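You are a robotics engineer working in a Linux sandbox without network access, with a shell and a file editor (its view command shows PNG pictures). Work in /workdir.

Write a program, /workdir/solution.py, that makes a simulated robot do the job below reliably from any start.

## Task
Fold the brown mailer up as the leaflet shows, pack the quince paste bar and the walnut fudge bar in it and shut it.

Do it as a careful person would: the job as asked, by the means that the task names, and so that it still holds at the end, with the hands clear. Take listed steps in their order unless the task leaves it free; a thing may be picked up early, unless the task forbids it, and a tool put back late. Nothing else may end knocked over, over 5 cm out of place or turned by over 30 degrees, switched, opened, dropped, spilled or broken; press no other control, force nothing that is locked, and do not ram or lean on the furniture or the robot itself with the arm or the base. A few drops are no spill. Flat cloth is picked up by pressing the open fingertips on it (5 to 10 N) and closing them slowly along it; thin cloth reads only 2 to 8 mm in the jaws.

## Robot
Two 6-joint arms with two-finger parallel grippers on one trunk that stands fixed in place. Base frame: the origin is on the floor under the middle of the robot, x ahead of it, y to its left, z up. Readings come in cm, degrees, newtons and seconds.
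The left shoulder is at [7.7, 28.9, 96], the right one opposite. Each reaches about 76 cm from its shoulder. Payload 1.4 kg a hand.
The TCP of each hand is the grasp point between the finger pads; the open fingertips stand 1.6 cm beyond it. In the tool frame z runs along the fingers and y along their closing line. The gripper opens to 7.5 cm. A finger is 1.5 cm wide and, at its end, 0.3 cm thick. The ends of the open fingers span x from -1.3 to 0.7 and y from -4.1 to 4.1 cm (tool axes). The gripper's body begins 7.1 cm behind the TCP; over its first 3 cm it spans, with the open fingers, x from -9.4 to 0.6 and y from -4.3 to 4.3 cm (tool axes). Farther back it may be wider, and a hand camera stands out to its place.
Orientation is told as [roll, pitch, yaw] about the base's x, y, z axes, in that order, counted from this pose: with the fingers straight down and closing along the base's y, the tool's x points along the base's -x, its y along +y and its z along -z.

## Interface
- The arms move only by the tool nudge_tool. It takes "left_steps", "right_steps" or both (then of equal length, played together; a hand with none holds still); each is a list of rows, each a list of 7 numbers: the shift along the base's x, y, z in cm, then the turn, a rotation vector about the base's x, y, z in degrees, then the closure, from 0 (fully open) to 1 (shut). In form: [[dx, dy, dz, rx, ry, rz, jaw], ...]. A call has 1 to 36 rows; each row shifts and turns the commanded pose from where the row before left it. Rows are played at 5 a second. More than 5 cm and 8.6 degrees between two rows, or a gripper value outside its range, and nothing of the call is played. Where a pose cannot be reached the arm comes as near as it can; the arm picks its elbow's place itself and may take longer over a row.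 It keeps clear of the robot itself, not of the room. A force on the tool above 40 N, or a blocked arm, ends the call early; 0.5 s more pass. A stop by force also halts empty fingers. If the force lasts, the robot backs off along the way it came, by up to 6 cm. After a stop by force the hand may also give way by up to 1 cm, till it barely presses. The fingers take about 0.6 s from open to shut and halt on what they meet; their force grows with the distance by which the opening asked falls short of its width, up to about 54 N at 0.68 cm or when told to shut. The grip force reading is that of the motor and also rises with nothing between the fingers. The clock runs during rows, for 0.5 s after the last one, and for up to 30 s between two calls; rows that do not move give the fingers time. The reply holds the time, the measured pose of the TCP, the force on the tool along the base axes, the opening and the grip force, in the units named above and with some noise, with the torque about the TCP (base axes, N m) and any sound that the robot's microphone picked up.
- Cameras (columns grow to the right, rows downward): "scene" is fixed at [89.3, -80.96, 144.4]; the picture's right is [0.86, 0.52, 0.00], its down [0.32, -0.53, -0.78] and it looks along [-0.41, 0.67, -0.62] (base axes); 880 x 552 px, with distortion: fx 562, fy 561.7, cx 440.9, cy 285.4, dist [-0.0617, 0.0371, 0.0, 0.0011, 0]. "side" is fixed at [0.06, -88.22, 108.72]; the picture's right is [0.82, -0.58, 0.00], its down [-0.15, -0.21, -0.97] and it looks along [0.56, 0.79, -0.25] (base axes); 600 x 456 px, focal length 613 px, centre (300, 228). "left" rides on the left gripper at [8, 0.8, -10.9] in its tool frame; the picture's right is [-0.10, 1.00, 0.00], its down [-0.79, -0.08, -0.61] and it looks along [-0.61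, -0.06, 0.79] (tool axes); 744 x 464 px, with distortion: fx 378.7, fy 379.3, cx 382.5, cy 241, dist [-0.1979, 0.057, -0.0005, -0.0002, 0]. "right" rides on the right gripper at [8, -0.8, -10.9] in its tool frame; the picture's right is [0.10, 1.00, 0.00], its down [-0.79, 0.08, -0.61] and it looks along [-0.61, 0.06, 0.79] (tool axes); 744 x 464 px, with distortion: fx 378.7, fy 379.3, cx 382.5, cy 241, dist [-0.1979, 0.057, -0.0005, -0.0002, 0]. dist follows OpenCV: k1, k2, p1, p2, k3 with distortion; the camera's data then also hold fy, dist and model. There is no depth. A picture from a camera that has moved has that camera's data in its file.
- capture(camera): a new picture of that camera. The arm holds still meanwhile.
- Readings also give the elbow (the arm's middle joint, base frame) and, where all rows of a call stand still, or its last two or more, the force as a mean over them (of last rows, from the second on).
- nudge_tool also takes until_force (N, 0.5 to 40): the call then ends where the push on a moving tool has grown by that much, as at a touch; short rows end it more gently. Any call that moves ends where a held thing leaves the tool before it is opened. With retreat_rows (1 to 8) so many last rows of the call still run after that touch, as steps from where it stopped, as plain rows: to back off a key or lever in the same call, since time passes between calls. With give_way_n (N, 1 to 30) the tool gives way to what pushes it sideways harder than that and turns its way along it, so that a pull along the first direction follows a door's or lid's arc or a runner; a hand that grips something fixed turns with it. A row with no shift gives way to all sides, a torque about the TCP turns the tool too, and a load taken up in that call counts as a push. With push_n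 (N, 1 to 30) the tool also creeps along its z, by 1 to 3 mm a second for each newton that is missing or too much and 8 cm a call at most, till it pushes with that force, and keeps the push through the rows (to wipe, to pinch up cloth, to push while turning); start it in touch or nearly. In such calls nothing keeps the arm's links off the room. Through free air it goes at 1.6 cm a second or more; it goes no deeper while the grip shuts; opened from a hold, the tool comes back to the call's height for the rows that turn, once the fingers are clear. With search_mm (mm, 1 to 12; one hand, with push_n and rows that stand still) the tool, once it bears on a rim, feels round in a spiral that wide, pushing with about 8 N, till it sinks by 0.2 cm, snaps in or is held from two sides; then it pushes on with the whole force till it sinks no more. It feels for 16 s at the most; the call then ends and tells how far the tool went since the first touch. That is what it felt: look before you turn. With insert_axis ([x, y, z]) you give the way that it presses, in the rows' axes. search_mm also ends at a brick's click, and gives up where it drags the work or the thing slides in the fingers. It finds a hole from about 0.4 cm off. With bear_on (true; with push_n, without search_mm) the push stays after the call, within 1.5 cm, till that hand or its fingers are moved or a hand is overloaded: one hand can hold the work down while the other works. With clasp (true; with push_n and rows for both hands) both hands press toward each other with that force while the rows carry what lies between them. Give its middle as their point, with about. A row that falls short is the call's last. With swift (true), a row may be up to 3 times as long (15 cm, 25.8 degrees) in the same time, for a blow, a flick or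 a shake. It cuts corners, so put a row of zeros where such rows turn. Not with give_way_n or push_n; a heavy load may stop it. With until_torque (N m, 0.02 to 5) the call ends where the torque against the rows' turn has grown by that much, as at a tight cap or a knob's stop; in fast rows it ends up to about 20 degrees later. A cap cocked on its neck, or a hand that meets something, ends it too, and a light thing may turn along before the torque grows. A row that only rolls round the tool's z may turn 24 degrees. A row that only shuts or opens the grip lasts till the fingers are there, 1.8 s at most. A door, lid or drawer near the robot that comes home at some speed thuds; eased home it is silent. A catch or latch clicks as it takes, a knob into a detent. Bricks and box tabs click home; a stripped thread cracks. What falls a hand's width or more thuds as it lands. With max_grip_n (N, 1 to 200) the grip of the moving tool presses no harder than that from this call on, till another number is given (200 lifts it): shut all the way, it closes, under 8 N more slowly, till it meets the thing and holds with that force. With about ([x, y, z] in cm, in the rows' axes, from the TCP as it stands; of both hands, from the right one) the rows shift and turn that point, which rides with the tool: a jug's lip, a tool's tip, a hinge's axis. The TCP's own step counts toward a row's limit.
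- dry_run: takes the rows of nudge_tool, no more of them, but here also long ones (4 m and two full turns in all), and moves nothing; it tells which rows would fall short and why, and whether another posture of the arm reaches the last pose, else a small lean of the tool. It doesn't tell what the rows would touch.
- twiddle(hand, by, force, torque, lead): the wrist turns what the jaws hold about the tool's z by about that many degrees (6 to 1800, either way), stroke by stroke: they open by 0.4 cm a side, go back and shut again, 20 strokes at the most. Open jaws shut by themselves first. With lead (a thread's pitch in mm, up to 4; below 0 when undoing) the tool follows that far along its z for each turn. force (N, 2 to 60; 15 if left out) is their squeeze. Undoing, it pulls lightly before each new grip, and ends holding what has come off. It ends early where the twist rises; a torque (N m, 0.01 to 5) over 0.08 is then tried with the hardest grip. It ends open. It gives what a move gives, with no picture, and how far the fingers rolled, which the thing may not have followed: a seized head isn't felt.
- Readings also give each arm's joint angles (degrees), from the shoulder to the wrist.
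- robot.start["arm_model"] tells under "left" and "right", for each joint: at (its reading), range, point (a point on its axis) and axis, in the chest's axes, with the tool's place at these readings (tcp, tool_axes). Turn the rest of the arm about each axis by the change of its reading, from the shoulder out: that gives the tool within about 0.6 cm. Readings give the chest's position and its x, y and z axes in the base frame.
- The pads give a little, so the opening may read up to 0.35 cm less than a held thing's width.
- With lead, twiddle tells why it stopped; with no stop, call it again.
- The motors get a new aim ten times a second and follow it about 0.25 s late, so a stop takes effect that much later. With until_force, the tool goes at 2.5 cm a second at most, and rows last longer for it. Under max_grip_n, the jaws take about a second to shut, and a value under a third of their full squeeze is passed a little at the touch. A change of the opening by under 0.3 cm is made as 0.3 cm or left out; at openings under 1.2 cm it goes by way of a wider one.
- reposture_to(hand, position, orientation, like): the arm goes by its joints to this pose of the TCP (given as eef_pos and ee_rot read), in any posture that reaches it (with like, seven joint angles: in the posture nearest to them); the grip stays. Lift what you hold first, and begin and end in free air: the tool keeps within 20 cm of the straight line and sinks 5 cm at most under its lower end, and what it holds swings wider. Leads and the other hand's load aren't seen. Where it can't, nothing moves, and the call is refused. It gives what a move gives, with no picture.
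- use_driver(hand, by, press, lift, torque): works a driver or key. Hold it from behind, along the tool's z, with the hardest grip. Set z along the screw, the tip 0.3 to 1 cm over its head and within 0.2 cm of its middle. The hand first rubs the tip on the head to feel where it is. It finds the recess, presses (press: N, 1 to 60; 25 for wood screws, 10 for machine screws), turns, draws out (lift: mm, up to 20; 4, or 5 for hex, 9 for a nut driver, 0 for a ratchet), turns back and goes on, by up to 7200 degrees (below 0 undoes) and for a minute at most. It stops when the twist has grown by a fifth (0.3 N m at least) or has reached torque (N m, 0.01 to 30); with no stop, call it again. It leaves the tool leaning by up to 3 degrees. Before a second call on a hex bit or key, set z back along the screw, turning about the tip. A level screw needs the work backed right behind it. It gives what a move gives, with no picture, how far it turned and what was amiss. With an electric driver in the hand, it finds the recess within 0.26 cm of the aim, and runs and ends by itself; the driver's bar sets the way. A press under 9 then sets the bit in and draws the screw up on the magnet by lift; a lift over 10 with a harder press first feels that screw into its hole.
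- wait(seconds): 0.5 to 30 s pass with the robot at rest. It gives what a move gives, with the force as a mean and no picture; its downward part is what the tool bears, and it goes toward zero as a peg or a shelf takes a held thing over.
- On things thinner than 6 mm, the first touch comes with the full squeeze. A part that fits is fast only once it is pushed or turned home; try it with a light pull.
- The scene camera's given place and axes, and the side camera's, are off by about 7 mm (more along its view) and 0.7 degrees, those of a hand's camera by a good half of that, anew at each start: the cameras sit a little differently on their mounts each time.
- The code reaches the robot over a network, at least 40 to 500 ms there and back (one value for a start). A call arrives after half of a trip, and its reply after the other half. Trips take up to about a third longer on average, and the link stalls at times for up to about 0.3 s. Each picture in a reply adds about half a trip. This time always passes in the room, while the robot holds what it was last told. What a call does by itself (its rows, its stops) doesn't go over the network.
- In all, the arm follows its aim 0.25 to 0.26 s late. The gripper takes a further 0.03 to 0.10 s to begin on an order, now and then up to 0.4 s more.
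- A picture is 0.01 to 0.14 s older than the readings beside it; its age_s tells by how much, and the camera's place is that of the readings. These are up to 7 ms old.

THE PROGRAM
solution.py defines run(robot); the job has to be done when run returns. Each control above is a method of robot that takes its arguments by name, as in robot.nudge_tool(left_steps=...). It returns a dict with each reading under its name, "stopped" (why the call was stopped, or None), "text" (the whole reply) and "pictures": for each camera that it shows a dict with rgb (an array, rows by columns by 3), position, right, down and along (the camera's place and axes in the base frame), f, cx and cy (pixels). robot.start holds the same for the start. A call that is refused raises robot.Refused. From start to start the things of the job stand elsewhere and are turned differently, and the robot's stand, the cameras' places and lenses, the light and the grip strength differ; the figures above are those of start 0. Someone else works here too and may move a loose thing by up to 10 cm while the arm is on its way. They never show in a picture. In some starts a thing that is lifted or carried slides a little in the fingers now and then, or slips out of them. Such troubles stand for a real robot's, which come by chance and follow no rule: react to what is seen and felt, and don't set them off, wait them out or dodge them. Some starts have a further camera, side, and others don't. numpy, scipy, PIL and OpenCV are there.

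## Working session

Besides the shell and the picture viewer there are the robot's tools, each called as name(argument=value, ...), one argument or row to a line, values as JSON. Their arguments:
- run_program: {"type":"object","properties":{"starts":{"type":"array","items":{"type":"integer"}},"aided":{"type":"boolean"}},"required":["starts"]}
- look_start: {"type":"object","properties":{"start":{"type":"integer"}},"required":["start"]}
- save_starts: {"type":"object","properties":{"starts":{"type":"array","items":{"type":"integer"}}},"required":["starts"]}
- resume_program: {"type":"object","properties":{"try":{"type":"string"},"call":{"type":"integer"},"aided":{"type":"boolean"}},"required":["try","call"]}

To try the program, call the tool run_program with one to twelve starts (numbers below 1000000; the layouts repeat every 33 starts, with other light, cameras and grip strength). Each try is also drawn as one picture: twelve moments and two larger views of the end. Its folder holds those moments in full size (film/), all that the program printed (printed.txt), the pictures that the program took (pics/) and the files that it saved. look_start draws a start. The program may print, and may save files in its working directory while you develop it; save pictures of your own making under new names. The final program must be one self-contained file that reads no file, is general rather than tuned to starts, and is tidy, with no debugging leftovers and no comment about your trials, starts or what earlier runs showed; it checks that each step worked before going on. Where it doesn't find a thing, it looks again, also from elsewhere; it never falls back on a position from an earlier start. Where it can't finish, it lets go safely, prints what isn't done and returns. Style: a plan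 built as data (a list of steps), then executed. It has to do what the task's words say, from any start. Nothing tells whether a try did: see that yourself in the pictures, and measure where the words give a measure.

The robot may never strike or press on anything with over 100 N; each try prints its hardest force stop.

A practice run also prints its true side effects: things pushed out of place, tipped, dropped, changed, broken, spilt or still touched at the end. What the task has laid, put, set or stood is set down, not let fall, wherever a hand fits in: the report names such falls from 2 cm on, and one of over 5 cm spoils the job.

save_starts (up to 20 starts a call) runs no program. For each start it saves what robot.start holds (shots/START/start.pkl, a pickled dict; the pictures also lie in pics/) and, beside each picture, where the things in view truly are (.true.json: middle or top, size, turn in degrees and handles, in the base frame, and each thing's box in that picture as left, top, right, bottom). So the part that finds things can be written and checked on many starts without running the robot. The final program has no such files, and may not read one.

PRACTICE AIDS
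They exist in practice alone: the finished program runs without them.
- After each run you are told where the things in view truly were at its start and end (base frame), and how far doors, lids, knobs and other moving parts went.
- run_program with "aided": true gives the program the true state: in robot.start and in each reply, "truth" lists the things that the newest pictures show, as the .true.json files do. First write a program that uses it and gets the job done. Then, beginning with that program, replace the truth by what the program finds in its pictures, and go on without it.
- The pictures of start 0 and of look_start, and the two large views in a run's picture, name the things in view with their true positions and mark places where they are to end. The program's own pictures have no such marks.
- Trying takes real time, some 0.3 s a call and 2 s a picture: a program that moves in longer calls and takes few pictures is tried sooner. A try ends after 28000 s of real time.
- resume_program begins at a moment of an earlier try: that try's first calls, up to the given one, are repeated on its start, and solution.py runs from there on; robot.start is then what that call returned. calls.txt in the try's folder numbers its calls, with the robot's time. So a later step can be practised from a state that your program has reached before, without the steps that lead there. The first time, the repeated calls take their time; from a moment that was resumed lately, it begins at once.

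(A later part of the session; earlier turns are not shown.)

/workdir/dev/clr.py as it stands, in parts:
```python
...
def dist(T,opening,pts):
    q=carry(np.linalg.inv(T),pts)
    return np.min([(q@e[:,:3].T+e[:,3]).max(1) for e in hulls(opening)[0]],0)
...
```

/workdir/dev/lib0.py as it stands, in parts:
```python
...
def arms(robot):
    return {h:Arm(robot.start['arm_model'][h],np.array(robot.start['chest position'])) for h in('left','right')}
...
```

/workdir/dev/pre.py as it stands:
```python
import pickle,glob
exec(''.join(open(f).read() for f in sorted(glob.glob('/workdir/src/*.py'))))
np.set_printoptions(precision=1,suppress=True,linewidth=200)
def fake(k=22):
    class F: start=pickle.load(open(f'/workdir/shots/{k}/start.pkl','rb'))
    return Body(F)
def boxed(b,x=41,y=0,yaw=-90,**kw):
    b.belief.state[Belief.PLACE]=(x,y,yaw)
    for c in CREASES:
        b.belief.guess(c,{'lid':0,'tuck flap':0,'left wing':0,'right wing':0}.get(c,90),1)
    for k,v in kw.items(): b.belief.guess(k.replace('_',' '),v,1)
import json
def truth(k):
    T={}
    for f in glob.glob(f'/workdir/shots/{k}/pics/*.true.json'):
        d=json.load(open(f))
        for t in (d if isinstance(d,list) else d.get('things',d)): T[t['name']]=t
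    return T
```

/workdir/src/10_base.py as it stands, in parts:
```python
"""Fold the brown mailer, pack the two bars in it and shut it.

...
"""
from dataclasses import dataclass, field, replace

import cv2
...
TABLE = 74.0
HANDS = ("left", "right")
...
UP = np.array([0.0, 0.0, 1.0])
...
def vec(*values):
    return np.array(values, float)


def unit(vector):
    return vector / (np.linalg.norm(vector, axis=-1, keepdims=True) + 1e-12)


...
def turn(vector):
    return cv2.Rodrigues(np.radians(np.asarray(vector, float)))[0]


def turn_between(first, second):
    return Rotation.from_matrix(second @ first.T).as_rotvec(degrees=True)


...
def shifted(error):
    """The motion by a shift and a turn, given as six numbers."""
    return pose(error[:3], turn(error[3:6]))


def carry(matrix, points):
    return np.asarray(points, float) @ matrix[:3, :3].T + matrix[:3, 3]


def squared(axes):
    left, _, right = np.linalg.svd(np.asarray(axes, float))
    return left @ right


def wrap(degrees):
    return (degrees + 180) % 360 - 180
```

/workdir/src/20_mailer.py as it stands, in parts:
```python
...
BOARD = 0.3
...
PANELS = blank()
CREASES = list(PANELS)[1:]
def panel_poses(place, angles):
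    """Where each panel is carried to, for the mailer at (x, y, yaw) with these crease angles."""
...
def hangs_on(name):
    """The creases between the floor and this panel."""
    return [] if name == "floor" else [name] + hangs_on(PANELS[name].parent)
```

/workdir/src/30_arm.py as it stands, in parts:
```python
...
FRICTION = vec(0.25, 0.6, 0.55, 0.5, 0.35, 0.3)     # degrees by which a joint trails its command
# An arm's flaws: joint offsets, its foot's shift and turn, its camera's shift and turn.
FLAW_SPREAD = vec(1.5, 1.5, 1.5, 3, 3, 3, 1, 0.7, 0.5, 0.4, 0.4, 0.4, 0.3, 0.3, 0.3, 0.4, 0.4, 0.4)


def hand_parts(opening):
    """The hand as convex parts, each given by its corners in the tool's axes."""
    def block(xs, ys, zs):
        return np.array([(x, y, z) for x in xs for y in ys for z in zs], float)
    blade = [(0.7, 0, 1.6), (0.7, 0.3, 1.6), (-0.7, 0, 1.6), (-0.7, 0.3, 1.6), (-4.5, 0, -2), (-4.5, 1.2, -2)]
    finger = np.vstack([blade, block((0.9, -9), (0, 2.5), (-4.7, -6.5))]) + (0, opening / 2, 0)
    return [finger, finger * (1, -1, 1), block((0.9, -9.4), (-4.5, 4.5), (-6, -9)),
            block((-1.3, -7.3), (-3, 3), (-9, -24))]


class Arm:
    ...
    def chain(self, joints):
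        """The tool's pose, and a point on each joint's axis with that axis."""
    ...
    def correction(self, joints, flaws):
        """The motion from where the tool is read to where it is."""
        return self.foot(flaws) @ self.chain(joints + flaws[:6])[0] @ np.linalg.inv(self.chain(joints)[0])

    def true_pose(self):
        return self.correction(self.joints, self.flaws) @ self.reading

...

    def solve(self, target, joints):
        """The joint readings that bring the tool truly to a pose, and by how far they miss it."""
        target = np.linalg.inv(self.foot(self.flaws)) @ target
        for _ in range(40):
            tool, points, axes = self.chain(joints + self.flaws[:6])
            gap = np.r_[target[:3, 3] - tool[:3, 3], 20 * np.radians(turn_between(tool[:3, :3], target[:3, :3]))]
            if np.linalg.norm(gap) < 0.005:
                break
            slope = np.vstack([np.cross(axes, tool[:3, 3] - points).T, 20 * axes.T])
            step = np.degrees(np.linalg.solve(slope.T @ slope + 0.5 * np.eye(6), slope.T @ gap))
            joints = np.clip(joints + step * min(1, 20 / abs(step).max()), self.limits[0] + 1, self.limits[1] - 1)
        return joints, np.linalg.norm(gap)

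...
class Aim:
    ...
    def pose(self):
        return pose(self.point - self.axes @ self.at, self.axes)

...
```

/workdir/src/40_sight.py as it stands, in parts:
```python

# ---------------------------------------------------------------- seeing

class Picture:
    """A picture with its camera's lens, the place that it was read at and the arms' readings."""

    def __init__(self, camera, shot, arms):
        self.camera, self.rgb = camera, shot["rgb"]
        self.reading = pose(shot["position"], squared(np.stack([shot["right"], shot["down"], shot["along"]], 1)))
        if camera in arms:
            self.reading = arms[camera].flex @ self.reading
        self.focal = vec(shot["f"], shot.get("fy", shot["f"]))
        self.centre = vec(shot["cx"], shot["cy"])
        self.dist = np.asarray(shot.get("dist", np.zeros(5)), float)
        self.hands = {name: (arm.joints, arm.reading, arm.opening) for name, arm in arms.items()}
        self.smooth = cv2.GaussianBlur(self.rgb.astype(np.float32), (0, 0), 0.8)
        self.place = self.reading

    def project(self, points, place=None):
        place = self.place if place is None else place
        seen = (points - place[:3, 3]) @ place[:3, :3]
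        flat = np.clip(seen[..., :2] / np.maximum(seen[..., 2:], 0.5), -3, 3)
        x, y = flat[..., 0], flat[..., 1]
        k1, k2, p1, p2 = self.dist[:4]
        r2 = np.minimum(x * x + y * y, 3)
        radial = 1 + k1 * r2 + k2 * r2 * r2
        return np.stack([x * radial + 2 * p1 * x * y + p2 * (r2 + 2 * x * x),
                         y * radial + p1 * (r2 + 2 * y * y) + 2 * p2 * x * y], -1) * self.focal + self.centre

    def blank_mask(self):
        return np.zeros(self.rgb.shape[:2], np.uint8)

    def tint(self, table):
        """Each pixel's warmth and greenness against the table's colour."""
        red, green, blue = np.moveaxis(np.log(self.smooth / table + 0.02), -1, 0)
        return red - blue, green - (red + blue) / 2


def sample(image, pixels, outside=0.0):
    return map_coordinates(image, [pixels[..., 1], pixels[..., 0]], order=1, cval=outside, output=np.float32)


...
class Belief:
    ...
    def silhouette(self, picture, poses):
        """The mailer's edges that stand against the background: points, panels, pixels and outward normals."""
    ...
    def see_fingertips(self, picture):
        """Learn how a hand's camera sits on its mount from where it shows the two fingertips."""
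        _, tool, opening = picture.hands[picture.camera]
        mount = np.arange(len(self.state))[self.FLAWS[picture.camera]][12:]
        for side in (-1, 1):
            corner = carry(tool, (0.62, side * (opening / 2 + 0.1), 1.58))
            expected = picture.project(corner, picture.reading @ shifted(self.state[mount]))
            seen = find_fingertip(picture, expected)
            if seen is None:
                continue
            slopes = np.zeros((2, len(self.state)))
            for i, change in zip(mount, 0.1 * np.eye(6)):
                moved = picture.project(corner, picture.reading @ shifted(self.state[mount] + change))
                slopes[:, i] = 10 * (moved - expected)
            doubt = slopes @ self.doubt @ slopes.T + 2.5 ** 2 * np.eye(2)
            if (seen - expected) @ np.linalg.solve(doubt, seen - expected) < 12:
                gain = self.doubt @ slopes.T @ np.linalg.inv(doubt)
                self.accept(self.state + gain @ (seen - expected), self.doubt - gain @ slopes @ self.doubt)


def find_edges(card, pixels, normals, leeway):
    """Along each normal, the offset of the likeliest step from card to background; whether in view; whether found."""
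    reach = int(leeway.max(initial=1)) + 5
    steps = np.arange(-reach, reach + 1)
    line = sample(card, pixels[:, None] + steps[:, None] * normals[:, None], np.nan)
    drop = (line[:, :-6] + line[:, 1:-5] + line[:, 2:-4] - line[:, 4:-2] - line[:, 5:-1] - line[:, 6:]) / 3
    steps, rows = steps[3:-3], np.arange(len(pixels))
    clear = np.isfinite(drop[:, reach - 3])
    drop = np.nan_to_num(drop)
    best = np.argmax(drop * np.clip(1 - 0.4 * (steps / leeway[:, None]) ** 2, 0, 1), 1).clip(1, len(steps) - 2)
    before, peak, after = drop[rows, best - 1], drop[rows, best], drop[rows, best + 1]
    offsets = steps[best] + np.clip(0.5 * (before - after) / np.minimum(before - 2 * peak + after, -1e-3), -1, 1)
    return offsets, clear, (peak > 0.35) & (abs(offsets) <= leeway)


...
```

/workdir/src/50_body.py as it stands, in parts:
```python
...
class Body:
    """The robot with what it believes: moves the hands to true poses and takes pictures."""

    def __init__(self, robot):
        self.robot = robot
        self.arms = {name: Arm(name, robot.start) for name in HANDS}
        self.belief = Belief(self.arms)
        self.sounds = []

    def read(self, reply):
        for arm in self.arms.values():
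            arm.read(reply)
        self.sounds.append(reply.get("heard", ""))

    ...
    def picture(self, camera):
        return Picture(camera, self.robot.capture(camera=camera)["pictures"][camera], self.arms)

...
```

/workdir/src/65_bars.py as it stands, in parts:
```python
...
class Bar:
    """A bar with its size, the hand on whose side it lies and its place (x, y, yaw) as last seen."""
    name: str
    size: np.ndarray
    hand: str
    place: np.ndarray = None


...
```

View /workdir/view/s.jpg

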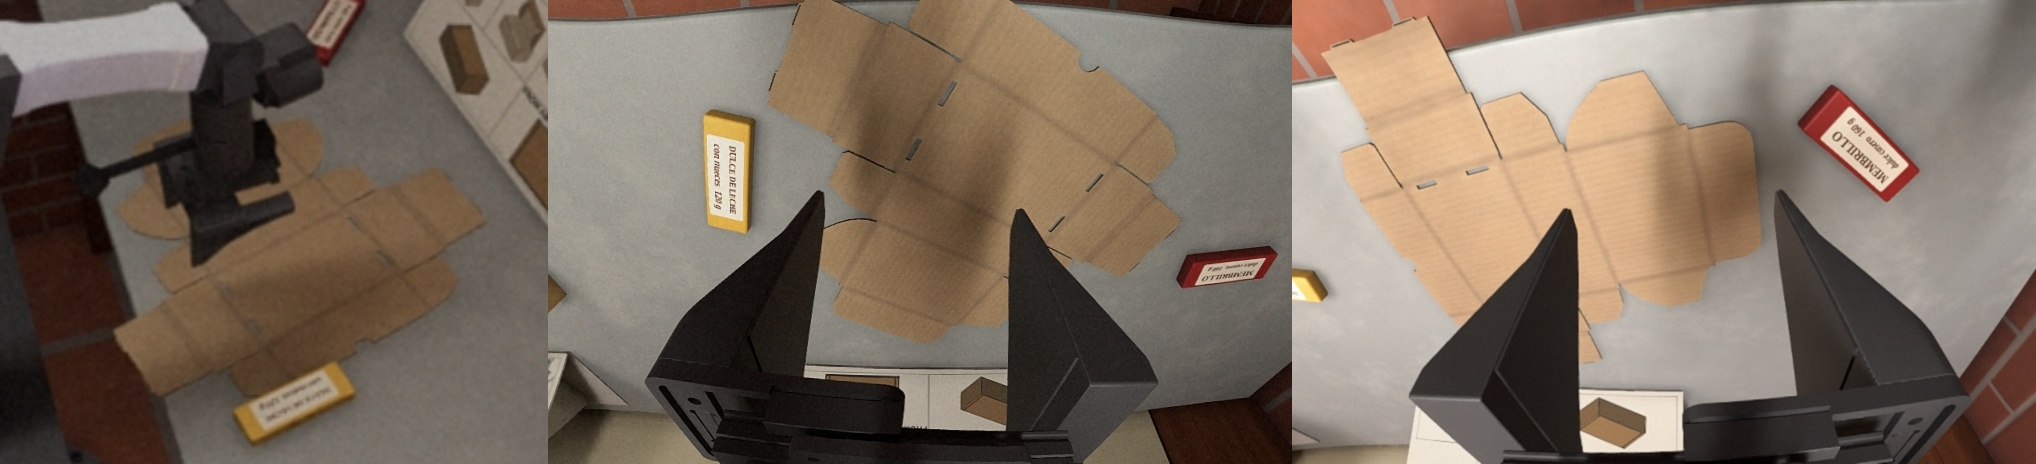

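```bash
cd /workdir; cp src/40_sight.py dev/sight_v1.txt; python3 - <<'E'
old=open('src/40_sight.py').read()
tail=old[old.index('def find_edges'):]
new='''

# ---------------------------------------------------------------- seeing

# How a colour differs from the table's: the rise of its warmth, and the rise and fall of its greenness.
COLOURS = {"brown": ((0, 0.4), (-0.15, -0.09, 0.09, 0.15)),
           "red": ((0.3, 0.6), (-3, -2, -0.3, -0.2)),
           "yellow": ((0.3, 0.55), (0.07, 0.12, 2, 3))}
BALL = unit(np.array(list(product((-1, 0, 1), repeat=3)), float))


class Picture:
    """A picture with its camera's lens and place, what the arms hide in it, and its colours."""

    def __init__(self, camera, shot, belief):
        self.camera = camera
        self.reading = pose(shot["position"], squared(np.stack([shot["right"], shot["down"], shot["along"]], 1)))
        if camera in HANDS:
            self.arm = copy(belief.arms[camera])
            self.reading = self.arm.flex @ self.reading
        self.focal = vec(shot["f"], shot.get("fy", shot["f"]))
        self.centre = vec(shot["cx"], shot["cy"])
        self.dist = np.asarray(shot.get("dist", np.zeros(5)), float)
        self.smooth = cv2.GaussianBlur(shot["rgb"].astype(np.float32), (0, 0), 0.8)
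        self.place = belief.camera_place(self, belief.state)
        self.hidden = self.covered([part for arm in belief.arms.values() for part in arm.parts(arm.name != camera)], 13)
        red, green, blue = np.moveaxis(np.log(self.smooth / self.table_colour() + 0.02), -1, 0)
        self.warmth, self.greenness = red - blue, green - (red + blue) / 2

    def project(self, points, place=None):
        place = self.place if place is None else place
        seen = (points - place[:3, 3]) @ place[:3, :3]
        flat = np.clip(seen[..., :2] / np.maximum(seen[..., 2:], 0.5), -3, 3)
        x, y = flat[..., 0], flat[..., 1]
        k1, k2, p1, p2 = self.dist[:4]
        r2 = np.minimum(x * x + y * y, 3)
        radial = 1 + k1 * r2 + k2 * r2 * r2
        return np.stack([x * radial + 2 * p1 * x * y + p2 * (r2 + 2 * x * x),
                         y * radial + p1 * (r2 + 2 * y * y) + 2 * p2 * x * y], -1) * self.focal + self.centre

    def covered(self, solids, margin=1):
        """The pixels behind convex solids, each given by points on it."""
        mask = np.zeros(self.smooth.shape[:2], np.uint8)
        for points in solids:
            points = points[(points - self.place[:3, 3]) @ self.place[:3, 2] > 2]
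            if len(points) > 2:
                fill(mask, cv2.convexHull(self.project(points).astype(np.float32)))
        return cv2.dilate(mask, np.ones((margin, margin), np.uint8))

    def outline(self, poses):
        """The pixels behind the mailer."""
        mask = np.zeros(self.smooth.shape[:2], np.uint8)
        for name, face in product(PANELS, (-1, 1)):
            fill(mask, self.project(carry(poses[name], PANELS[name].rim + UP * face * BOARD / 2)))
        return mask

    def table_colour(self):
        pixels = self.project(np.mgrid[22:66:1.5, -55:55:1.5, TABLE:TABLE + 1].reshape(3, -1).T)
        pixels = pixels[sample(self.hidden, pixels, 1) == 0].astype(int)
        colours = self.smooth[pixels[:, 1], pixels[:, 0]] + 1
        warmth = np.log(colours[:, 0] / colours[:, 2])
        plain = (abs(warmth) < 0.33) & (colours.mean(1) > 50) & (colours.max(1) < 250)
        if plain.sum() < 10:
            return vec(150, 150, 150)
        grey = colours[plain & (warmth < np.percentile(warmth[plain], 20) + 0.1)]
        return np.median(grey / grey.mean(1, keepdims=True), 0) * 150

    def likeness(self, colour):
        """How much each pixel has this colour, from 0 to 1; not a number where the arms hide it."""
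        warm, green = COLOURS[colour]
        like = np.interp(self.warmth, warm, (0, 1)) * np.interp(self.greenness, green, (0, 1, 1, 0))
        return np.where(self.hidden, np.nan, like).astype(np.float32)


def sample(image, pixels, outside=0.0, order=1):
    return map_coordinates(image, [pixels[..., 1], pixels[..., 0]], order=order, cval=outside, output=np.float32)


def fill(mask, pixels):
    cv2.fillPoly(mask, [np.round(pixels * 4).astype(np.int32)], 1, shift=2)


def search(views, middle, span, steps, rounds):
    """The place (x, y, yaw) at which a thing best matches its colour, and how well, from 0 to 1.

    Each view is a picture, its likeness to the colour, points that should have the colour and points that should not.
    """
    def match(places):
        total, seen = np.zeros((2, len(places))), np.zeros((2, len(places)))
        spin, shift = np.exp(1j * np.radians(places[:, 2:])), places[:, :1] + 1j * places[:, 1:2]
        for picture, like, *groups in views:
            for i, points in enumerate(groups):
                flat = (points[:, 0] + 1j * points[:, 1]) * spin + shift
                world = np.stack([flat.real, flat.imag, np.broadcast_to(TABLE + points[:, 2], flat.shape)], -1)
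                values = sample(like, picture.project(world), np.nan, 0)
                total[i] += np.nansum(values - 0.5, 1) / len(points)
                seen[i] += np.isfinite(values).mean(1)
        return total[0] / (seen[0] + 0.15) - total[1] / (seen[1] + 0.15)

    def grid(span, steps):
        return np.array(list(product(*[step * np.arange(-(half // step), half // step + 1)
                                       for half, step in zip(span, steps)])))

    places, steps = middle + grid(span, steps), vec(*steps)
    for _ in range(rounds):
        scores = np.concatenate([match(part) for part in np.array_split(places, 1 + len(places) // 2000)])
        order, steps = np.argsort(-scores), steps / 2
        best = places[order[0]], scores[order[0]]
        places = np.unique((places[order[:12], None] + grid(steps * 1.01, steps)).reshape(-1, 3), axis=0)
    return best


class Belief:
    """What is known, and how well, of the arms' flaws, the scene camera, the mailer's place and its creases."""
    FLAWS = {"left": slice(0, 18), "right": slice(18, 36)}
    SCENE, PLACE, ANGLES = slice(36, 42), slice(42, 45), slice(45, 61)
    JITTER = {"left": slice(61, 67), "right": slice(67, 73), "scene": slice(73, 79)}

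    def __init__(self, arms):
        self.arms = arms
        spread = np.r_[FLAW_SPREAD, FLAW_SPREAD, [0.8] * 6, [2, 2, 3], [0.2] * len(CREASES), [0.1] * 18]
        self.state, self.doubt = np.zeros(len(spread)), np.diag(spread ** 2)
        self.jitter = 1.0

    @property
    def place(self):
        return self.state[self.PLACE]

    def index(self, crease):
        return self.ANGLES.start + CREASES.index(crease)

    def angle(self, crease):
        return self.state[self.index(crease)]

    def spread(self, crease):
        return self.doubt[self.index(crease), self.index(crease)] ** 0.5

    def poses(self, state=None):
        state = self.state if state is None else state
        return panel_poses(state[self.PLACE], state[self.ANGLES])

    def reset(self, where, values, spread):
        """Forget some of the state and put a guess in its stead."""
        self.state[where] = values
        self.doubt[where, :] = self.doubt[:, where] = 0
        index = np.arange(len(self.state))[where]
        self.doubt[index, index] = np.square(spread)

    def guess(self, crease, angle, spread):
        self.reset(self.index(crease), angle, spread)

    def loosen(self, shift, yaw):
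        self.doubt[self.PLACE, self.PLACE] += np.diag(vec(shift, shift, yaw) ** 2)

    def settle(self):
        """Stop learning the errors of the arms and cameras, which the flat blank shows best."""
        self.reset(slice(0, 42), self.state[:42].copy(), 0.001)
        self.jitter = 2.0

    def camera_place(self, picture, state):
        jitter = shifted(state[self.JITTER[picture.camera]])
        if picture.camera not in HANDS:
            return picture.reading @ shifted(state[self.SCENE]) @ jitter
        flaws = state[self.FLAWS[picture.camera]]
        return picture.arm.correction(picture.arm.joints, flaws) @ picture.reading @ shifted(flaws[12:]) @ jitter

    def camera_slope(self, picture, state):
        """How the camera shifts and turns with each number of the state."""
        slope, numbers = np.zeros((6, len(state))), np.arange(len(state))
        here = self.camera_place(picture, state)
        for i in np.r_[numbers[self.FLAWS.get(picture.camera, self.SCENE)], numbers[self.JITTER[picture.camera]]]:
            there = self.camera_place(picture, state + 0.1 * (numbers == i))
            slope[:, i] = 10 * np.r_[there[:3, 3] - here[:3, 3], np.radians(turn_between(here[:3, :3], there[:3, :3]))]
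        return slope

    def find(self, pictures, span, steps):
        """Search around the believed place for the mailer as it is now folded."""
        poses, views = self.poses(), []
        to_floor = np.linalg.inv(poses["floor"])
        inner, outer = (np.vstack([carry(poses[name], (panel.rim + np.cross(panel.along, UP) * gap)[1::4])
                                   for name, panel in PANELS.items() if panel.reach > 2]) for gap in (-1.3, 1.6))
        flat = abs(self.state[self.ANGLES]).max() < 10
        for picture in pictures:
            free = np.array([not is_card(point) for point in carry(to_floor, outer)]) if flat \\
                else sample(picture.outline(poses), picture.project(outer)) == 0
            views.append((picture, picture.likeness("brown"), carry(to_floor, inner[::2]), carry(to_floor, outer[free])))
        self.reset(self.PLACE, search(views, self.place, span, steps, 4)[0], (1, 1, 3))

    def edge_slopes(self, picture, camera_slope, poses, points, owners, normals):
        """By how many pixels each edge point moves outward with each number of the state."""
        pixels = picture.project(points)
        pull = np.stack([((picture.project(points + 0.01 * axis) - pixels) * normals).sum(1) * 100
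                         for axis in np.eye(3)], 1)
        slopes = -np.c_[pull, np.cross(points - picture.place[:3, 3], pull)] @ camera_slope
        slopes[:, self.PLACE] = np.c_[pull[:, :2], np.radians(np.cross(points - poses["floor"][:3, 3], pull)[:, 2])]
        for name in set(owners):
            own = owners == name
            for crease in hangs_on(name):
                pivot, axis = carry(poses[crease], PANELS[crease].pivot), poses[crease][:3, :3] @ PANELS[crease].axis
                slopes[own, self.index(crease)] = np.radians(np.cross(points[own] - pivot, pull[own]) @ axis)
        return slopes

    def fit(self, pictures):
        """Fit the state to the mailer's outline. Gives it with its doubt, and per panel the edge points seen and met."""
        for camera, where in self.JITTER.items():
            self.reset(where, 0, self.jitter * (0.2 if camera == "scene" else 1) * np.repeat((0.07, 0.12), 3))
        state, sure = self.state.copy(), np.linalg.inv(self.doubt)
        views = [(picture, picture.likeness("brown"), self.camera_slope(picture, state)) for picture in pictures]
        for reach in (48, 32, 20, 12, 8, 5, 4, 3):
            poses, edges = self.poses(state), []
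            for picture, card, camera_slope in views:
                picture.place = self.camera_place(picture, state)
                points, owners, pixels, normals = silhouette(picture, poses)
                slopes = self.edge_slopes(picture, camera_slope, poses, points, owners, normals)
                leeway = np.minimum(reach, 3 + 3 * np.sqrt(((slopes @ self.doubt) * slopes).sum(1)))
                edges.append((owners, slopes, *find_edges(card, pixels, normals, leeway)))
            owners, slopes, offsets, clear, found = map(np.concatenate, zip(*edges))
            start = state.copy()
            for softness in np.geomspace(max(1, reach / 2), max(0.8, reach / 10), 6):
                misses = offsets - slopes @ (state - start)
                weights = found / (1 + (misses / softness) ** 2) / max(2, reach / 4) ** 2
                evidence = (slopes.T * weights) @ slopes
                state = start + np.linalg.solve(sure + evidence,
                                                slopes.T @ (weights * offsets) + sure @ (self.state - start))
        met = found & (abs(misses) < 2)
        tally = {name: vec(clear[owners == name].sum(), met[owners == name].sum()) for name in PANELS}
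        return state, np.linalg.inv(sure + evidence), tally

    def accept(self, state, doubt):
        self.state, self.doubt = state, (doubt + doubt.T) / 2
        for name, arm in self.arms.items():
            arm.flaws = state[self.FLAWS[name]].copy()

    def see_fingertips(self, picture):
        """Learn how a hand's camera sits on its mount from where it shows the two fingertips."""
        mount = np.arange(len(self.state))[self.FLAWS[picture.camera]][12:]
'''+old[old.index("        for side in (-1, 1):\n            corner"):old.index('def find_edges')].replace("carry(tool, (0.62, side * (opening / 2 + 0.1), 1.58))","carry(picture.arm.reading, (0.62, side * (picture.arm.opening / 2 + 0.1), 1.58))")+'''def silhouette(picture, poses):
    """The mailer's edges that stand against the background: points, panels, pixels and outward normals."""
    points, owners, alongs, outs = [], [], [], []
    for (name, panel), face in product(PANELS.items(), (-1, 1)):
        axes, rim = poses[name][:3, :3], carry(poses[name], panel.rim + UP * face * BOARD / 2)
        out, sight = np.cross(panel.along, UP) @ axes.T, rim - picture.place[:3, 3]
        keep = ((sight * out).sum(1) * (sight @ axes[:, 2] * face) < 0) & (sight @ picture.place[:3, 2] > 3)
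        points.append(rim[keep])
        owners += [name] * keep.sum()
        alongs.append(panel.along[keep] @ axes.T)
        outs.append(out[keep] + axes[:, 2] * face)
    points, alongs, outs = np.vstack(points), np.vstack(alongs), np.vstack(outs)
    pixels = picture.project(points)
    normals = unit(picture.project(points + 0.05 * alongs) - pixels) @ [[0, 1], [-1, 0]]
    normals *= np.sign(((picture.project(points + 0.05 * outs) - pixels) * normals).sum(1, keepdims=True))
    free = sample(picture.outline(poses), pixels[:, None] + normals[:, None] * [[2.5], [4.5]], 1).max(1) < 0.5
    return points[free], np.array(owners)[free], pixels[free], normals[free]


'''+tail
open('src/40_sight.py','w').write(new)
s=open('src/10_base.py').read()
s=s.replace("from dataclasses import dataclass, field, replace\n","from copy import copy\nfrom dataclasses import dataclass, field, replace\nfrom itertools import product\n")
open('src/10_base.py','w').write(s)
s=open('src/20_mailer.py').read()
s+='''

def is_card(point):
    """Whether a point of the flat blank's plane lies on the blank or close by it."""
    return any(cv2.pointPolygonTest(panel.rim[:, :2].astype(np.float32), tuple(point[:2]), True) > -0.8
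               for panel in PANELS.values())
'''
open('src/20_mailer.py','w').write(s)
s=open('src/30_arm.py').read()
s=s.replace('''def hand_parts(opening):
    """The hand as convex parts, each given by its corners in the tool's axes."""
    def block(xs, ys, zs):
        return np.array([(x, y, z) for x in xs for y in ys for z in zs], float)
''','''def block(xs, ys, zs):
    return np.array(list(product(xs, ys, zs)), float)


def hand_parts(opening):
    """The fingers, the gripper's body, the wrist and the camera, each given by its corners in the tool's axes."""
''').replace("block((-1.3, -7.3), (-3, 3), (-9, -24))]","block((-1.3, -7.3), (-3, 3), (-9, -24)), block((-1, 10), (-1.8, 1.8), (-9.5, -13.5))]")
s=s.replace('''    def solve(self''','''    def parts(self, whole):
        """Points on the hand's convex parts and, for the whole arm, on its links."""
        shares, tool = np.linspace(0, 1, 6)[:, None, None, None], self.true_pose()
        parts = [carry(tool, (part[:, None] * shares + part * (1 - shares)).reshape(-1, 3))
                 for part in hand_parts(self.opening)]
        points = self.chain(self.joints + self.flaws[:6])[1]
        links = [(np.linspace(a, b, 4)[:, None] + 4.8 * BALL).reshape(-1, 3) for a, b in zip(points[:4], points[1:])]
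        return parts + links if whole else parts[:3]

    def solve(self''')
open('src/30_arm.py','w').write(s)
s=open('src/40_sight.py').read()
s=s.replace('BALL = unit(np.array(list(product((-1, 0, 1), repeat=3)), float))\n','')
open('src/40_sight.py','w').write(s)
s=open('src/30_arm.py').read()
s=s.replace('FLAW_SPREAD = vec','BALL = unit(np.array(list(product((-1, 0, 1), repeat=3)), float))\nFLAW_SPREAD = vec').replace("# An arm's flaws: joint offsets, its foot's shift and turn, its camera's shift and turn.\nBALL = unit(np.array(list(product((-1, 0, 1), repeat=3)), float))\n","BALL = unit(np.array(list(product((-1, 0, 1), repeat=3)), float))\n# An arm's flaws: joint offsets, its foot's shift and turn, its camera's shift and turn.\n")
open('src/30_arm.py','w').write(s)
s=open('src/50_body.py').read()
s=s.replace('["pictures"][camera], self.arms)','["pictures"][camera], self.belief)')
open('src/50_body.py','w').write(s)
s=open('src/65_bars.py').read()
s=s.replace('''    """A bar with its size, the hand on whose side it lies and its place (x, y, yaw) as last seen."""
    name: str
    size: np.ndarray
    hand: str
    place: np.ndarray = None
''','''    """A kind of bar: its wrapper's colour, its size, and the height at which it is to lie in the box."""
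    name: str
    colour: str
    size: tuple
    shelf: float

    def marks(self, height):
        """Points on the coloured ends of its top; and points on its label and on the table around it."""
        length, width, thickness = np.array(self.size) / (2, 2, 1)
        ends = block((0.5 - length, 1.2 - length, length - 1.2, length - 0.5), (0.4 - width, 0, width - 0.4), [thickness])
        rim = block((-3, 0, 3), (0.2 - width, width - 0.2), [thickness - 0.1])
        label = block((-3, 0, 3), (-0.7, 0.7), [thickness])
        sides = block((-length, -3, 0, 3, length), (-width - 0.8, width + 0.8), [thickness])
        tips = block((-length - 0.6, length + 0.6), (-1.5, 0, 1.5), [thickness])
        return np.vstack([ends, rim]) + height * UP, np.vstack([label, sides, tips]) + height * UP

    def find(self, pictures, middle, span, steps=(1, 1, 12), height=0.0):
        """Its best place (x, y, yaw) in these pictures, or None."""
        views = []
        for picture in pictures:
            coloured, plain = self.marks(height)
            views.append((picture, picture.likeness(self.colour), coloured, plain))
        place, score = search(views, middle, span, steps, 5)
        return place, score


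QUINCE = Bar("quince paste bar", "red", (13.0, 4.6, 1.9), BOARD)
FUDGE = Bar("walnut fudge bar", "yellow", (12.5, 4.4, 1.7), BOARD + 1.9)
''')
open('src/65_bars.py','w').write(s)
E
cat > dev/v0.py <<'E'
exec(open('/workdir/dev/pre.py').read())
import time,sys
from multiprocessing import Pool
def one(k):
    T=truth(k); b=fake(k); m=T['brown mailer']; B=b.belief; t0=time.time()
    P=[Picture(c,b.robot.start['pictures'][c],B) for c in('scene','left','right')]
    B.state[B.PLACE]=(43,0,0); B.find(P,(21,30,180),(3,3,10)); e=B.place-np.r_[m['centre'][:2],m['yaw']]; e[2]=wrap(e[2]); t1=time.time()
    st,d,t=B.fit(P); B.accept(st,d); e2=B.place-np.r_[m['centre'][:2],m['yaw']]; e2[2]=wrap(e2[2]); t2=time.time()
    o='%d %s %s %s '%(k,e,e2,sum(t.values()))
    for bar in (QUINCE,FUDGE):
        p,s=bar.find(P,vec(46,0,0),(26,60,90))
        if bar.name in T: e=p-np.r_[T[bar.name]['centre'][:2],T[bar.name]['yaw']]; e[2]=wrap(2*e[2])/2; o+='| %s %.2f '%(e,s)
    return o+' t %.1f %.1f %.1f'%(t1-t0,t2-t1,time.time()-t2)
with Pool(4) as p: print('\n'.join(p.map(one,range(33))))
E
nproc; time OMP_NUM_THREADS=1 python3 dev/v0.py
```

```text
2
0 [ 0.7  0.8 -1. ] [ 1.   0.2 -0.2] [676. 639.] | [ 1.3 -0.4  1. ] 0.60 | [ 0.9  0.1 -0.5] 0.66  t 1.9 0.5 3.7
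1 [-1.7 -0.6  1.8] [-0.3  0.1  0.1] [816. 818.] | [-0.1 -0.6  0.2] 0.68 | [-0.2  0.2  0.8] 0.79  t 2.0 0.5 4.0
2 [0.6 0.8 1. ] [ 0.8  0.3 -0.3] [648. 620.] | [0.8 0.2 0.5] 0.72 | [ -1.1  -3.5 -33. ] 0.55  t 1.4 0.4 3.5
3 [-0.2  0.3  0.2] [ 0.4  0.1 -0.9] [732. 739.] | [ 0.8 -0.4 -1.5] 0.57 | [ 0.1  0.  -1.8] 0.80  t 1.6 0.4 3.9
4 [ 0.8  0.  -1.2] [ 0.4  0.1 -0.1] [717. 630.] | [ 0.  -0.2 -0.2] 0.82 | [ 10.9 -28.  -14.5] 0.34  t 1.9 0.3 3.8
5 [ 0.5 -3.1 -0.8] [ 0.8 -0.3  0.1] [843. 805.] | [ 0.7 -0.5  1.8] 0.56 | [ 1.  -0.2  0.8] 0.73  t 1.8 0.5 4.1
6 [1.1 0.3 0. ] [ 0.4  0.  -0.2] [716. 718.] | [-0.   0.3 -4. ] 0.66 | [0.4 0.6 0.5] 0.79  t 2.0 0.6 4.1
7 [-0.5  0.6  3.2] [0.6 0.7 0.8] [880. 883.] | [ 0.1 -0.1 -0.8] 0.62 | [0.7 0.7 0.8] 0.57  t 1.8 0.6 4.1
8 [ 0.6 -0.2  0. ] [0.  0.2 0.4] [718. 636.] | [-0.7  0.4 -0.2] 0.66 | [0.1 0.4 1.5] 0.61  t 1.7 0.4 3.9
9 [ 1.  -0.2  0.5] [0.3 0.  0.3] [588. 549.] | [-0.1 -0.8 -4. ] 0.72 | [ 0.3 -0.1  0.5] 0.73  t 1.9 0.5 4.2
10 [ 1.1 -1.5  5.5] [-0.1 -0.3  0.9] [723. 689.] | [-0.7 -0.7  0.2] 0.87 | [ 0.1 -0.1  0.8] 0.76  t 1.9 0.5 3.8
11 [-2.1  0.8 -2.5] [-0.7  0.1 -0.6] [754. 756.] | [-0.5 -0.1 -1.2] 0.58 | [-0.7  0.2 -0.8] 0.71  t 1.7 0.4 3.7
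12 [1.3 0.4 6. ] [0.3 0.3 0.5] [643. 638.] | [0.  0.2 1. ] 0.80 | [0.8 0.6 0.8] 0.66  t 1.8 0.5 3.6
13 [0.1 0.3 0. ] [0.2 0.  0.2] [785. 784.] | [0.  0.  1.2] 0.79 | [0.3 0.3 0.5] 0.67  t 1.9 0.6 3.8
14 [ 0.2  1.4 -0.5] [-0.   0.4 -0.5] [908. 900.] | [-0.3  0.2 -0.8] 0.66 | [-0.1  0.6  1. ] 0.55  t 1.7 0.5 3.7
15 [ 0.5 -0.6 -2.5] [ 0.2 -0.2 -0.5] [646. 562.] | [-0.3 -0.8 -1. ] 0.76 | [-0.1 -0.2 -0.5] 0.58  t 1.7 0.6 3.3
16 [-0.2 -0.7 -0.5] [ 0.3 -0.1 -0.4] [915. 901.] | [ 0.5 -0.9 -0.8] 0.68 | [-0.2 -0.4 -1.2] 0.59  t 1.6 0.5 3.7
17 [-1.4  1.4 -0.8] [-0.7  0.7  0.4] [623. 620.] | [-1.2 -0.1 -7.5] 0.62 | [-1.   0.2 -1. ] 0.72  t 1.8 0.6 3.6
18 [0.2 0.9 0. ] [-0.   0.3 -0.1] [767. 766.] | [-0.4  0.2  0.5] 0.83 | [-0.3  0.1  0.2] 0.81  t 1.5 0.6 3.9
19 [0.4 0.  1.5] [0.5 0.1 0.3] [694. 659.] | [ 0.2 -0.1  1.5] 0.62 | [ 0.3  0.2 -0.2] 0.65  t 1.7 0.4 3.8
20 [0.9 1.3 0. ] [ 0.2  0.2 -0.1] [757. 691.] | [ 0.5  0.1 -0.8] 0.65 | [ 22.5  89.3 -38.8] 0.37  t 1.8 0.8 3.7
21 [-0.9  1.2  1.2] [-0.2  0.9  0.3] [825. 811.] | [-0.4  0.6 -2.8] 0.60 | [-0.2  1.1 -1.2] 0.75  t 1.8 0.5 3.4
22 [-1.  -0.7  0.2] [-0.7 -0.1 -0. ] [807. 722.] | [-1.2 -0.5  0.5] 0.68 | [-0.4 -0.2 -0.2] 0.66  t 1.7 0.4 3.4
23 [0.1 1.  0.2] [0.4 0.3 0.2] [774. 723.] | [ 0.4  0.4 -0.5] 0.75 | [0.4 0.1 0.2] 0.74  t 1.7 0.6 3.6
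24 [-0.1 -0.8 -0.8] [ 0.2 -0.5  0.7] [561. 526.] | [-0.1 -0.2  1. ] 0.69 | [ 0.4 -0.5 -0.2] 0.89  t 1.4 0.4 2.5
25 [-0.3  0.8  0. ] [-0.2  0.4  0.1] [750. 750.] | [-0.1  0.3  0. ] 0.76 | [-0.2  0.5 -0.5] 0.78  t 1.3 0.3 3.0
26 [ 0.  -0.4  0. ] [0.1 0.1 0.4] [791. 704.] | [-0.2 -0.6 -6.8] 0.65 | [-0.2  0.2  1.5] 0.73  t 1.2 0.3 2.8
27 [-1.  -0.8 -1. ] [-0.1 -0.5 -0.2] [721. 719.] | [-0.3 -1.2  0.8] 0.75 | [-0.6 -0.6  0.8] 0.65  t 1.7 0.3 3.1
28 [-1.1  1.  -0.2] [ 0.1  0.  -0.8] [707. 692.] | [ 0.2 -0.1 -1.8] 0.77 | [ -6.6  35.6 -38.8] 0.38  t 1.3 0.3 2.9
29 [ 0.9  1.4 -2.5] [0.5 0.9 0.3] [687. 686.] | [0.3 0.8 1.5] 0.57 | [0.2 0.6 4.2] 0.73  t 1.3 0.4 2.5
30 [ 1.1 -0.6  1. ] [ 0.8 -0.4 -0.3] [896. 898.] | [ 0.5 -0.7  0.8] 0.59 | [ 0.5 -0.7  2.5] 0.64  t 1.4 0.4 2.8
31 [-0.1 -1.  -1.2] [-0.4  0.  -0.6] [683. 638.] | [-0.1 -0.3 -0.8] 0.58 | [-0.4  0.1  0.2] 0.83  t 1.2 0.5 2.8
32 [ 1.  -0.9 -1.5] [ 0.5 -0.4 -0.7] [826. 827.] | [ 0.  -0.8 -0.2] 0.79 | [ 0.  -0.1 -6.5] 0.48  t 1.1 0.4 2.7
real	0m50.706s
user	1m30.209s
sys	0m5.047s
```

```bash
cd /workdir; for r in 030 032 036 037 038 047; do echo "== $r"; sed -n '/^def run(/,$p' runs/${r}_start22/solution.py | cut -c1-260; done; cat runs/036_start22/printed.txt | cut -c1-200 | head -90
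```

```text
== 030
def run(robot):
    s,b=boot(robot); verbose(b,s)
    for i in range(3):
        e=vec(39,-9,0)-b.belief.place
        if np.hypot(*e[:2])<2 and abs(e[2])<5: break
        drag(b,level(e),e[2]); b.look()
    s.mark('A')
    fold_front_wall(b); s.mark('front')
    fold_back_wall(b); s.mark('back')
== 032
def run(robot):
    s,b=boot(robot); verbose(b,s)
    q=s.T['quince paste bar']['centre']; shove(b,'left',(q[0],15),(q[0],40)); b.look(); s.mark('A')
    raise_front_wall(b); s.mark('front')
    raise_back_wall(b); b.look(); s.mark('back')
    squeeze_walls(b); b.look(); s.mark('walls')
    b.move({'left':Aim(vec(34,28,88),in_box('left'),1)})
    turn_by_front_wall(b,'right',vec(41,0,-90)); b.look()
    turn_by_front_wall(b,'right',vec(41,0,-90)); b.look(); s.mark('B')
== 036
def run(robot):
    s,b=boot(robot); verbose(b,s); b.look()
    squeeze_walls(b); b.look(); s.mark('walls'); Q(b)
    b.move({'left':Aim(vec(34,28,88),in_box('left'),1)})
    turn_by_front_wall(b,'right',vec(41,0,-90)); b.look()
    turn_by_front_wall(b,'right',vec(41,0,-90)); b.look(); s.mark('B')
    for hand in ('left','right'):
        o=OTHER[hand]
        b.travel({hand:Aim(b.at(SIDE[hand]*20,0,13),in_box(hand,30,5,-72),1)}); holder(b,o)
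        fold_ear(b,hand,'front'); b.look()
        fold_ear(b,hand,'back'); b.look()
        if hand=='left': unhold(b,o)
    s.mark('ears'); Q(b,0)
    straighten_walls(b,hand); b.look(); s.mark('straight'); Q(b)
    b.travel({hand:Aim(b.at(SIDE[hand]*23,0,9),astride(b,hand,15,0),0.55)})
    pry_flap(b,hand); b.look(); s.mark('pried'); Q(b,0)
    roll_flap(b,hand); b.look(); s.mark('one')
== 037
def run(robot):
    s,b=boot(robot); verbose(b,s); b.look(); hand='right'
    straighten_walls(b,hand); b.look(); s.mark('straight'); Q(b)
    b.travel({hand:Aim(b.at(SIDE[hand]*23,0,9),astride(b,hand,15,0),0.55)})
    pry_flap(b,hand); b.look(); s.mark('pried'); Q(b,0)
    roll_flap(b,hand); b.look(); s.mark('one')
== 038
def run(robot):
    s,b=boot(robot); verbose(b,s); b.look(); hand='right'
    roll_flap(b,hand); b.look(); b.picture('right'); s.mark('one')
== 047
def run(robot):
    s,b=boot(robot); verbose(b,s); Q(b); b.sounds=[]
    lock_flap(b,'right'); b.look(); print(tab(s)); s.mark('one')
    hand='left'; hold_floor(b,'right')
    b.travel({hand:Aim(b.at(SIDE[hand]*23,0,9),astride(b,hand,15,0),0.55)})
    pry_flap(b,hand); b.look(); s.mark('pried'); Q(b,0)
    roll_flap(b,hand); b.look(); print(tab(s),tab(s,'left')); s.mark('two')
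look M(40.1,-10.3,74.1 y3 t0) bwall=49 fwall=50 tuck=13
79  bwall=51 fwall=50 tuck=13 M(40.0,-11.2,74.2 y1 t0)
80 r(-3.2 -7.6 4.6)e(-0.2 0.1 -0.1)F(1 -3 0) l(-2.7 7.5 4.7)e(0.3 -0.2 0.1)F(-2 1 1) bwall=71 fwall=58 M(40.2,-11.1,74.9 y-1 t7)
81 r(-3.0 -6.5 4.9)e(0.0 -0.0 -0.1)F(2 -4 -2) l(-2.9 6.4 5.0)e(0.1 -0.0 -0.0)F(-1 4 -0) bwall=89 fwall=69 M(40.2,-10.5,74.9 y1 t8)
82 r(-3.1 -5.1 4.7)e(-0.1 0.1 -0.3)F(1 -4 -1) l(-2.9 4.9 5.3)e(0.1 -0.3 0.3)F(-2 4 3) bwall=115 fwall=80 M(39.9,-9.6,74.8 y1 t6)
83 r(-3.0 -4.1 4.4)e(0.0 -0.2 -0.4)F(0 -5 -0) l(-3.1 4.0 4.6)e(-0.1 0.1 -0.2)F(-0 5 2) bwall=135 fwall=82 M(39.8,-8.6,74.6 y3 t4)
84 r(-3.0 -3.3 3.7)e(-0.0 -0.5 -0.5)F(1 -5 -1) l(-3.0 3.4 4.1)e(-0.0 0.6 -0.0)F(-1 6 4) bwall=139 fwall=102 Lbear=-6 Rbear=-6 M(39.8,-8.6,74.1 y3 t0)
85 r(-3.1 -2.6 2.7)e(-0.1 -0.5 -0.8)F(-1 -7 4) l(-2.9 2.2 3.9)e(0.1 0.1 0.3)F(-1 9 12) bwall=144 fwall=135 Lbear=-14 lid=-6 Rbear=-14 M(39.9,-9.4,74.1 y3 t0)
86 r(-3.0 -2.4 2.5)e(-0.0 -0.8 -0.4)F(1 -10 11) l(-3.0 1.8 3.6)e(0.0 0.2 0.6)F(-1 15 23) bwall=148 fwall=140 Lbear=-26 Lfear=-7 lid=-13 Rbear=-26 Rfear=-7 tuck=11
87 r(-3.1 -2.3 2.4)e(-0.1 -0.7 -0.5)F(1 -14 12) l(-3.0 1.6 3.4)e(0.0 0.0 0.4)F(-1 16 23) bwall=152 fwall=143 Lbear=-37 Lfear=-14 lid=-18 Rbear=-37 Rfear=-14
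88 r(-3.1 -2.2 2.4)e(-0.1 -0.6 -0.6)F(0 -15 13) l(-3.0 1.6 3.2)e(0.0 -0.0 0.3)F(-2 17 24) Lbear=-47 Lfear=-17 lid=-21 Rbear=-47 Rfear=-17
91  bwall=90 fwall=86 Lbear=-25 Lfear=-6 lid=-9 Rbear=-25 Rfear=-6 M(39.6,-9.0,74.1 y3 t0)
look M(39.6,-9.0,74.1 y3 t0) bwall=90 fwall=86 Lbear=-25 Lfear=-6 lid=-9 Rbear=-25 Rfear=-6 tuck=10
MARK walls 93 t191
look M(41.0,-1.9,74.1 y-71 t0) bwall=88 fwall=83 Lbear=-25 Lfear=-6 lid=-9 Rbear=-25? Rfear=-6 tuck=10
look M(41.2,0.0,74.1 y-90 t0) bwall=86 fwall=82 Lbear=-25? Lfear=-6 lid=-9 Rbear=-25 Rfear=-6 tuck=10
MARK B 110 t232
look M(41.2,0.0,74.1 y-90 t0) bwall=86 fwall=79 Lbear=-25 Lfear=86 lid=-9 Rbear=-25 Rfear=-6 tuck=10?
look M(41.2,0.0,74.1 y-90 t0) bwall=80 fwall=79 Lbear=82 Lfear=86 lid=-9 Rbear=-25 Rfear=-6 tuck=10?
look M(41.2,0.0,74.1 y-90 t0) bwall=80 fwall=79 Lbear=82 Lfear=86 lid=-9 Rbear=-25 Rfear=87 tuck=10?
look M(41.2,0.0,74.1 y-90 t0) bwall=81 fwall=79 Lbear=82 Lfear=86 lid=-9 Rbear=82 Rfear=87 tuck=10?
MARK ears 172 t355
  EXTRA 174 {'right hand out of reach, approached as far as the arm can': "row 4 (row 4: the arm would meet the robot's body; short by 1.4 cm and 0.0 degrees)"} None
Traceback (most recent call last):
  File "solution.py", line 1114, in run
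    straighten_walls(b,hand); b.look(); s.mark('straight'); Q(b)
    ~~~~~~~~~~~~~~~~^^^^^^^^
  File "solution.py", line 962, in straighten_walls
    body.move({hand: [touch.moved(-3.5 * back), touch.moved(0, 2 * back)]}, pace=1.5, rest=6)
    ~~~~~~~~~^^^^^^^^^^^^^^^^^^^^^^^^^^^^^^^^^^^^^^^^^^^^^^^^^^^^^^^^^^^^^^^^^^^^^^^^^^^^^^^^
  File "solution.py", line 1083, in mv
    move(routes,*a,**k); o=[]; W=want.pop(0) if want else None
    ~~~~^^^^^^^^^^^^^^^
  File "solution.py", line 602, in move
    self.play(arms, commands + commands[-1:] * rest, **options)
    ~~~~~~~~~^^^^^^^^^^^^^^^^^^^^^^^^^^^^^^^^^^^^^^^^^^^^^^^^^^
  File "solution.py", line 626, in play
    raise Trouble(f"the move was cut short ({fault})")
<run_path>.Trouble: the move was cut short (right hand out of reach, approached as far as the arm can: row 4 (row 4: the arm would meet the robot's body; short by 1.4 cm and 0.0 degrees))
```

```bash
cd /workdir; cat > /tmp/c.py <<'E'
exec(open('/workdir/dev/pre.py').read())
ims=[]
for k in range(33):
    b=fake(k); g=np.mgrid[85:10:-.5,75:-75:-.5]; W=np.stack([g[0],g[1],np.full(g[0].shape,74.)],-1); out=np.zeros(W.shape,np.uint8)
    for c in('right','left','scene'):
        P=Picture(c,b.robot.start['pictures'][c],b.belief); px=P.project(W); ok=(sample(P.hidden,px,1)==0)&((W-P.place[:3,3])@P.place[:3,2]>3)
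        out[ok]=np.stack([sample(P.smooth[...,i],px) for i in (2,1,0)],-1)[ok]
    for y in(-50,-37,37,50): out[:,int((75-y)*2)]=(0,255,0)
    cv2.putText(out,str(k),(2,14),0,.5,(0,0,255),2); ims.append(out)
ims+=[ims[0]*0]*3
cv2.imwrite('view/s.jpg',np.vstack([np.hstack(ims[i:i+6]) for i in range(0,36,6)]))
E
python3 /tmp/c.py
```

```text
(no output)
```

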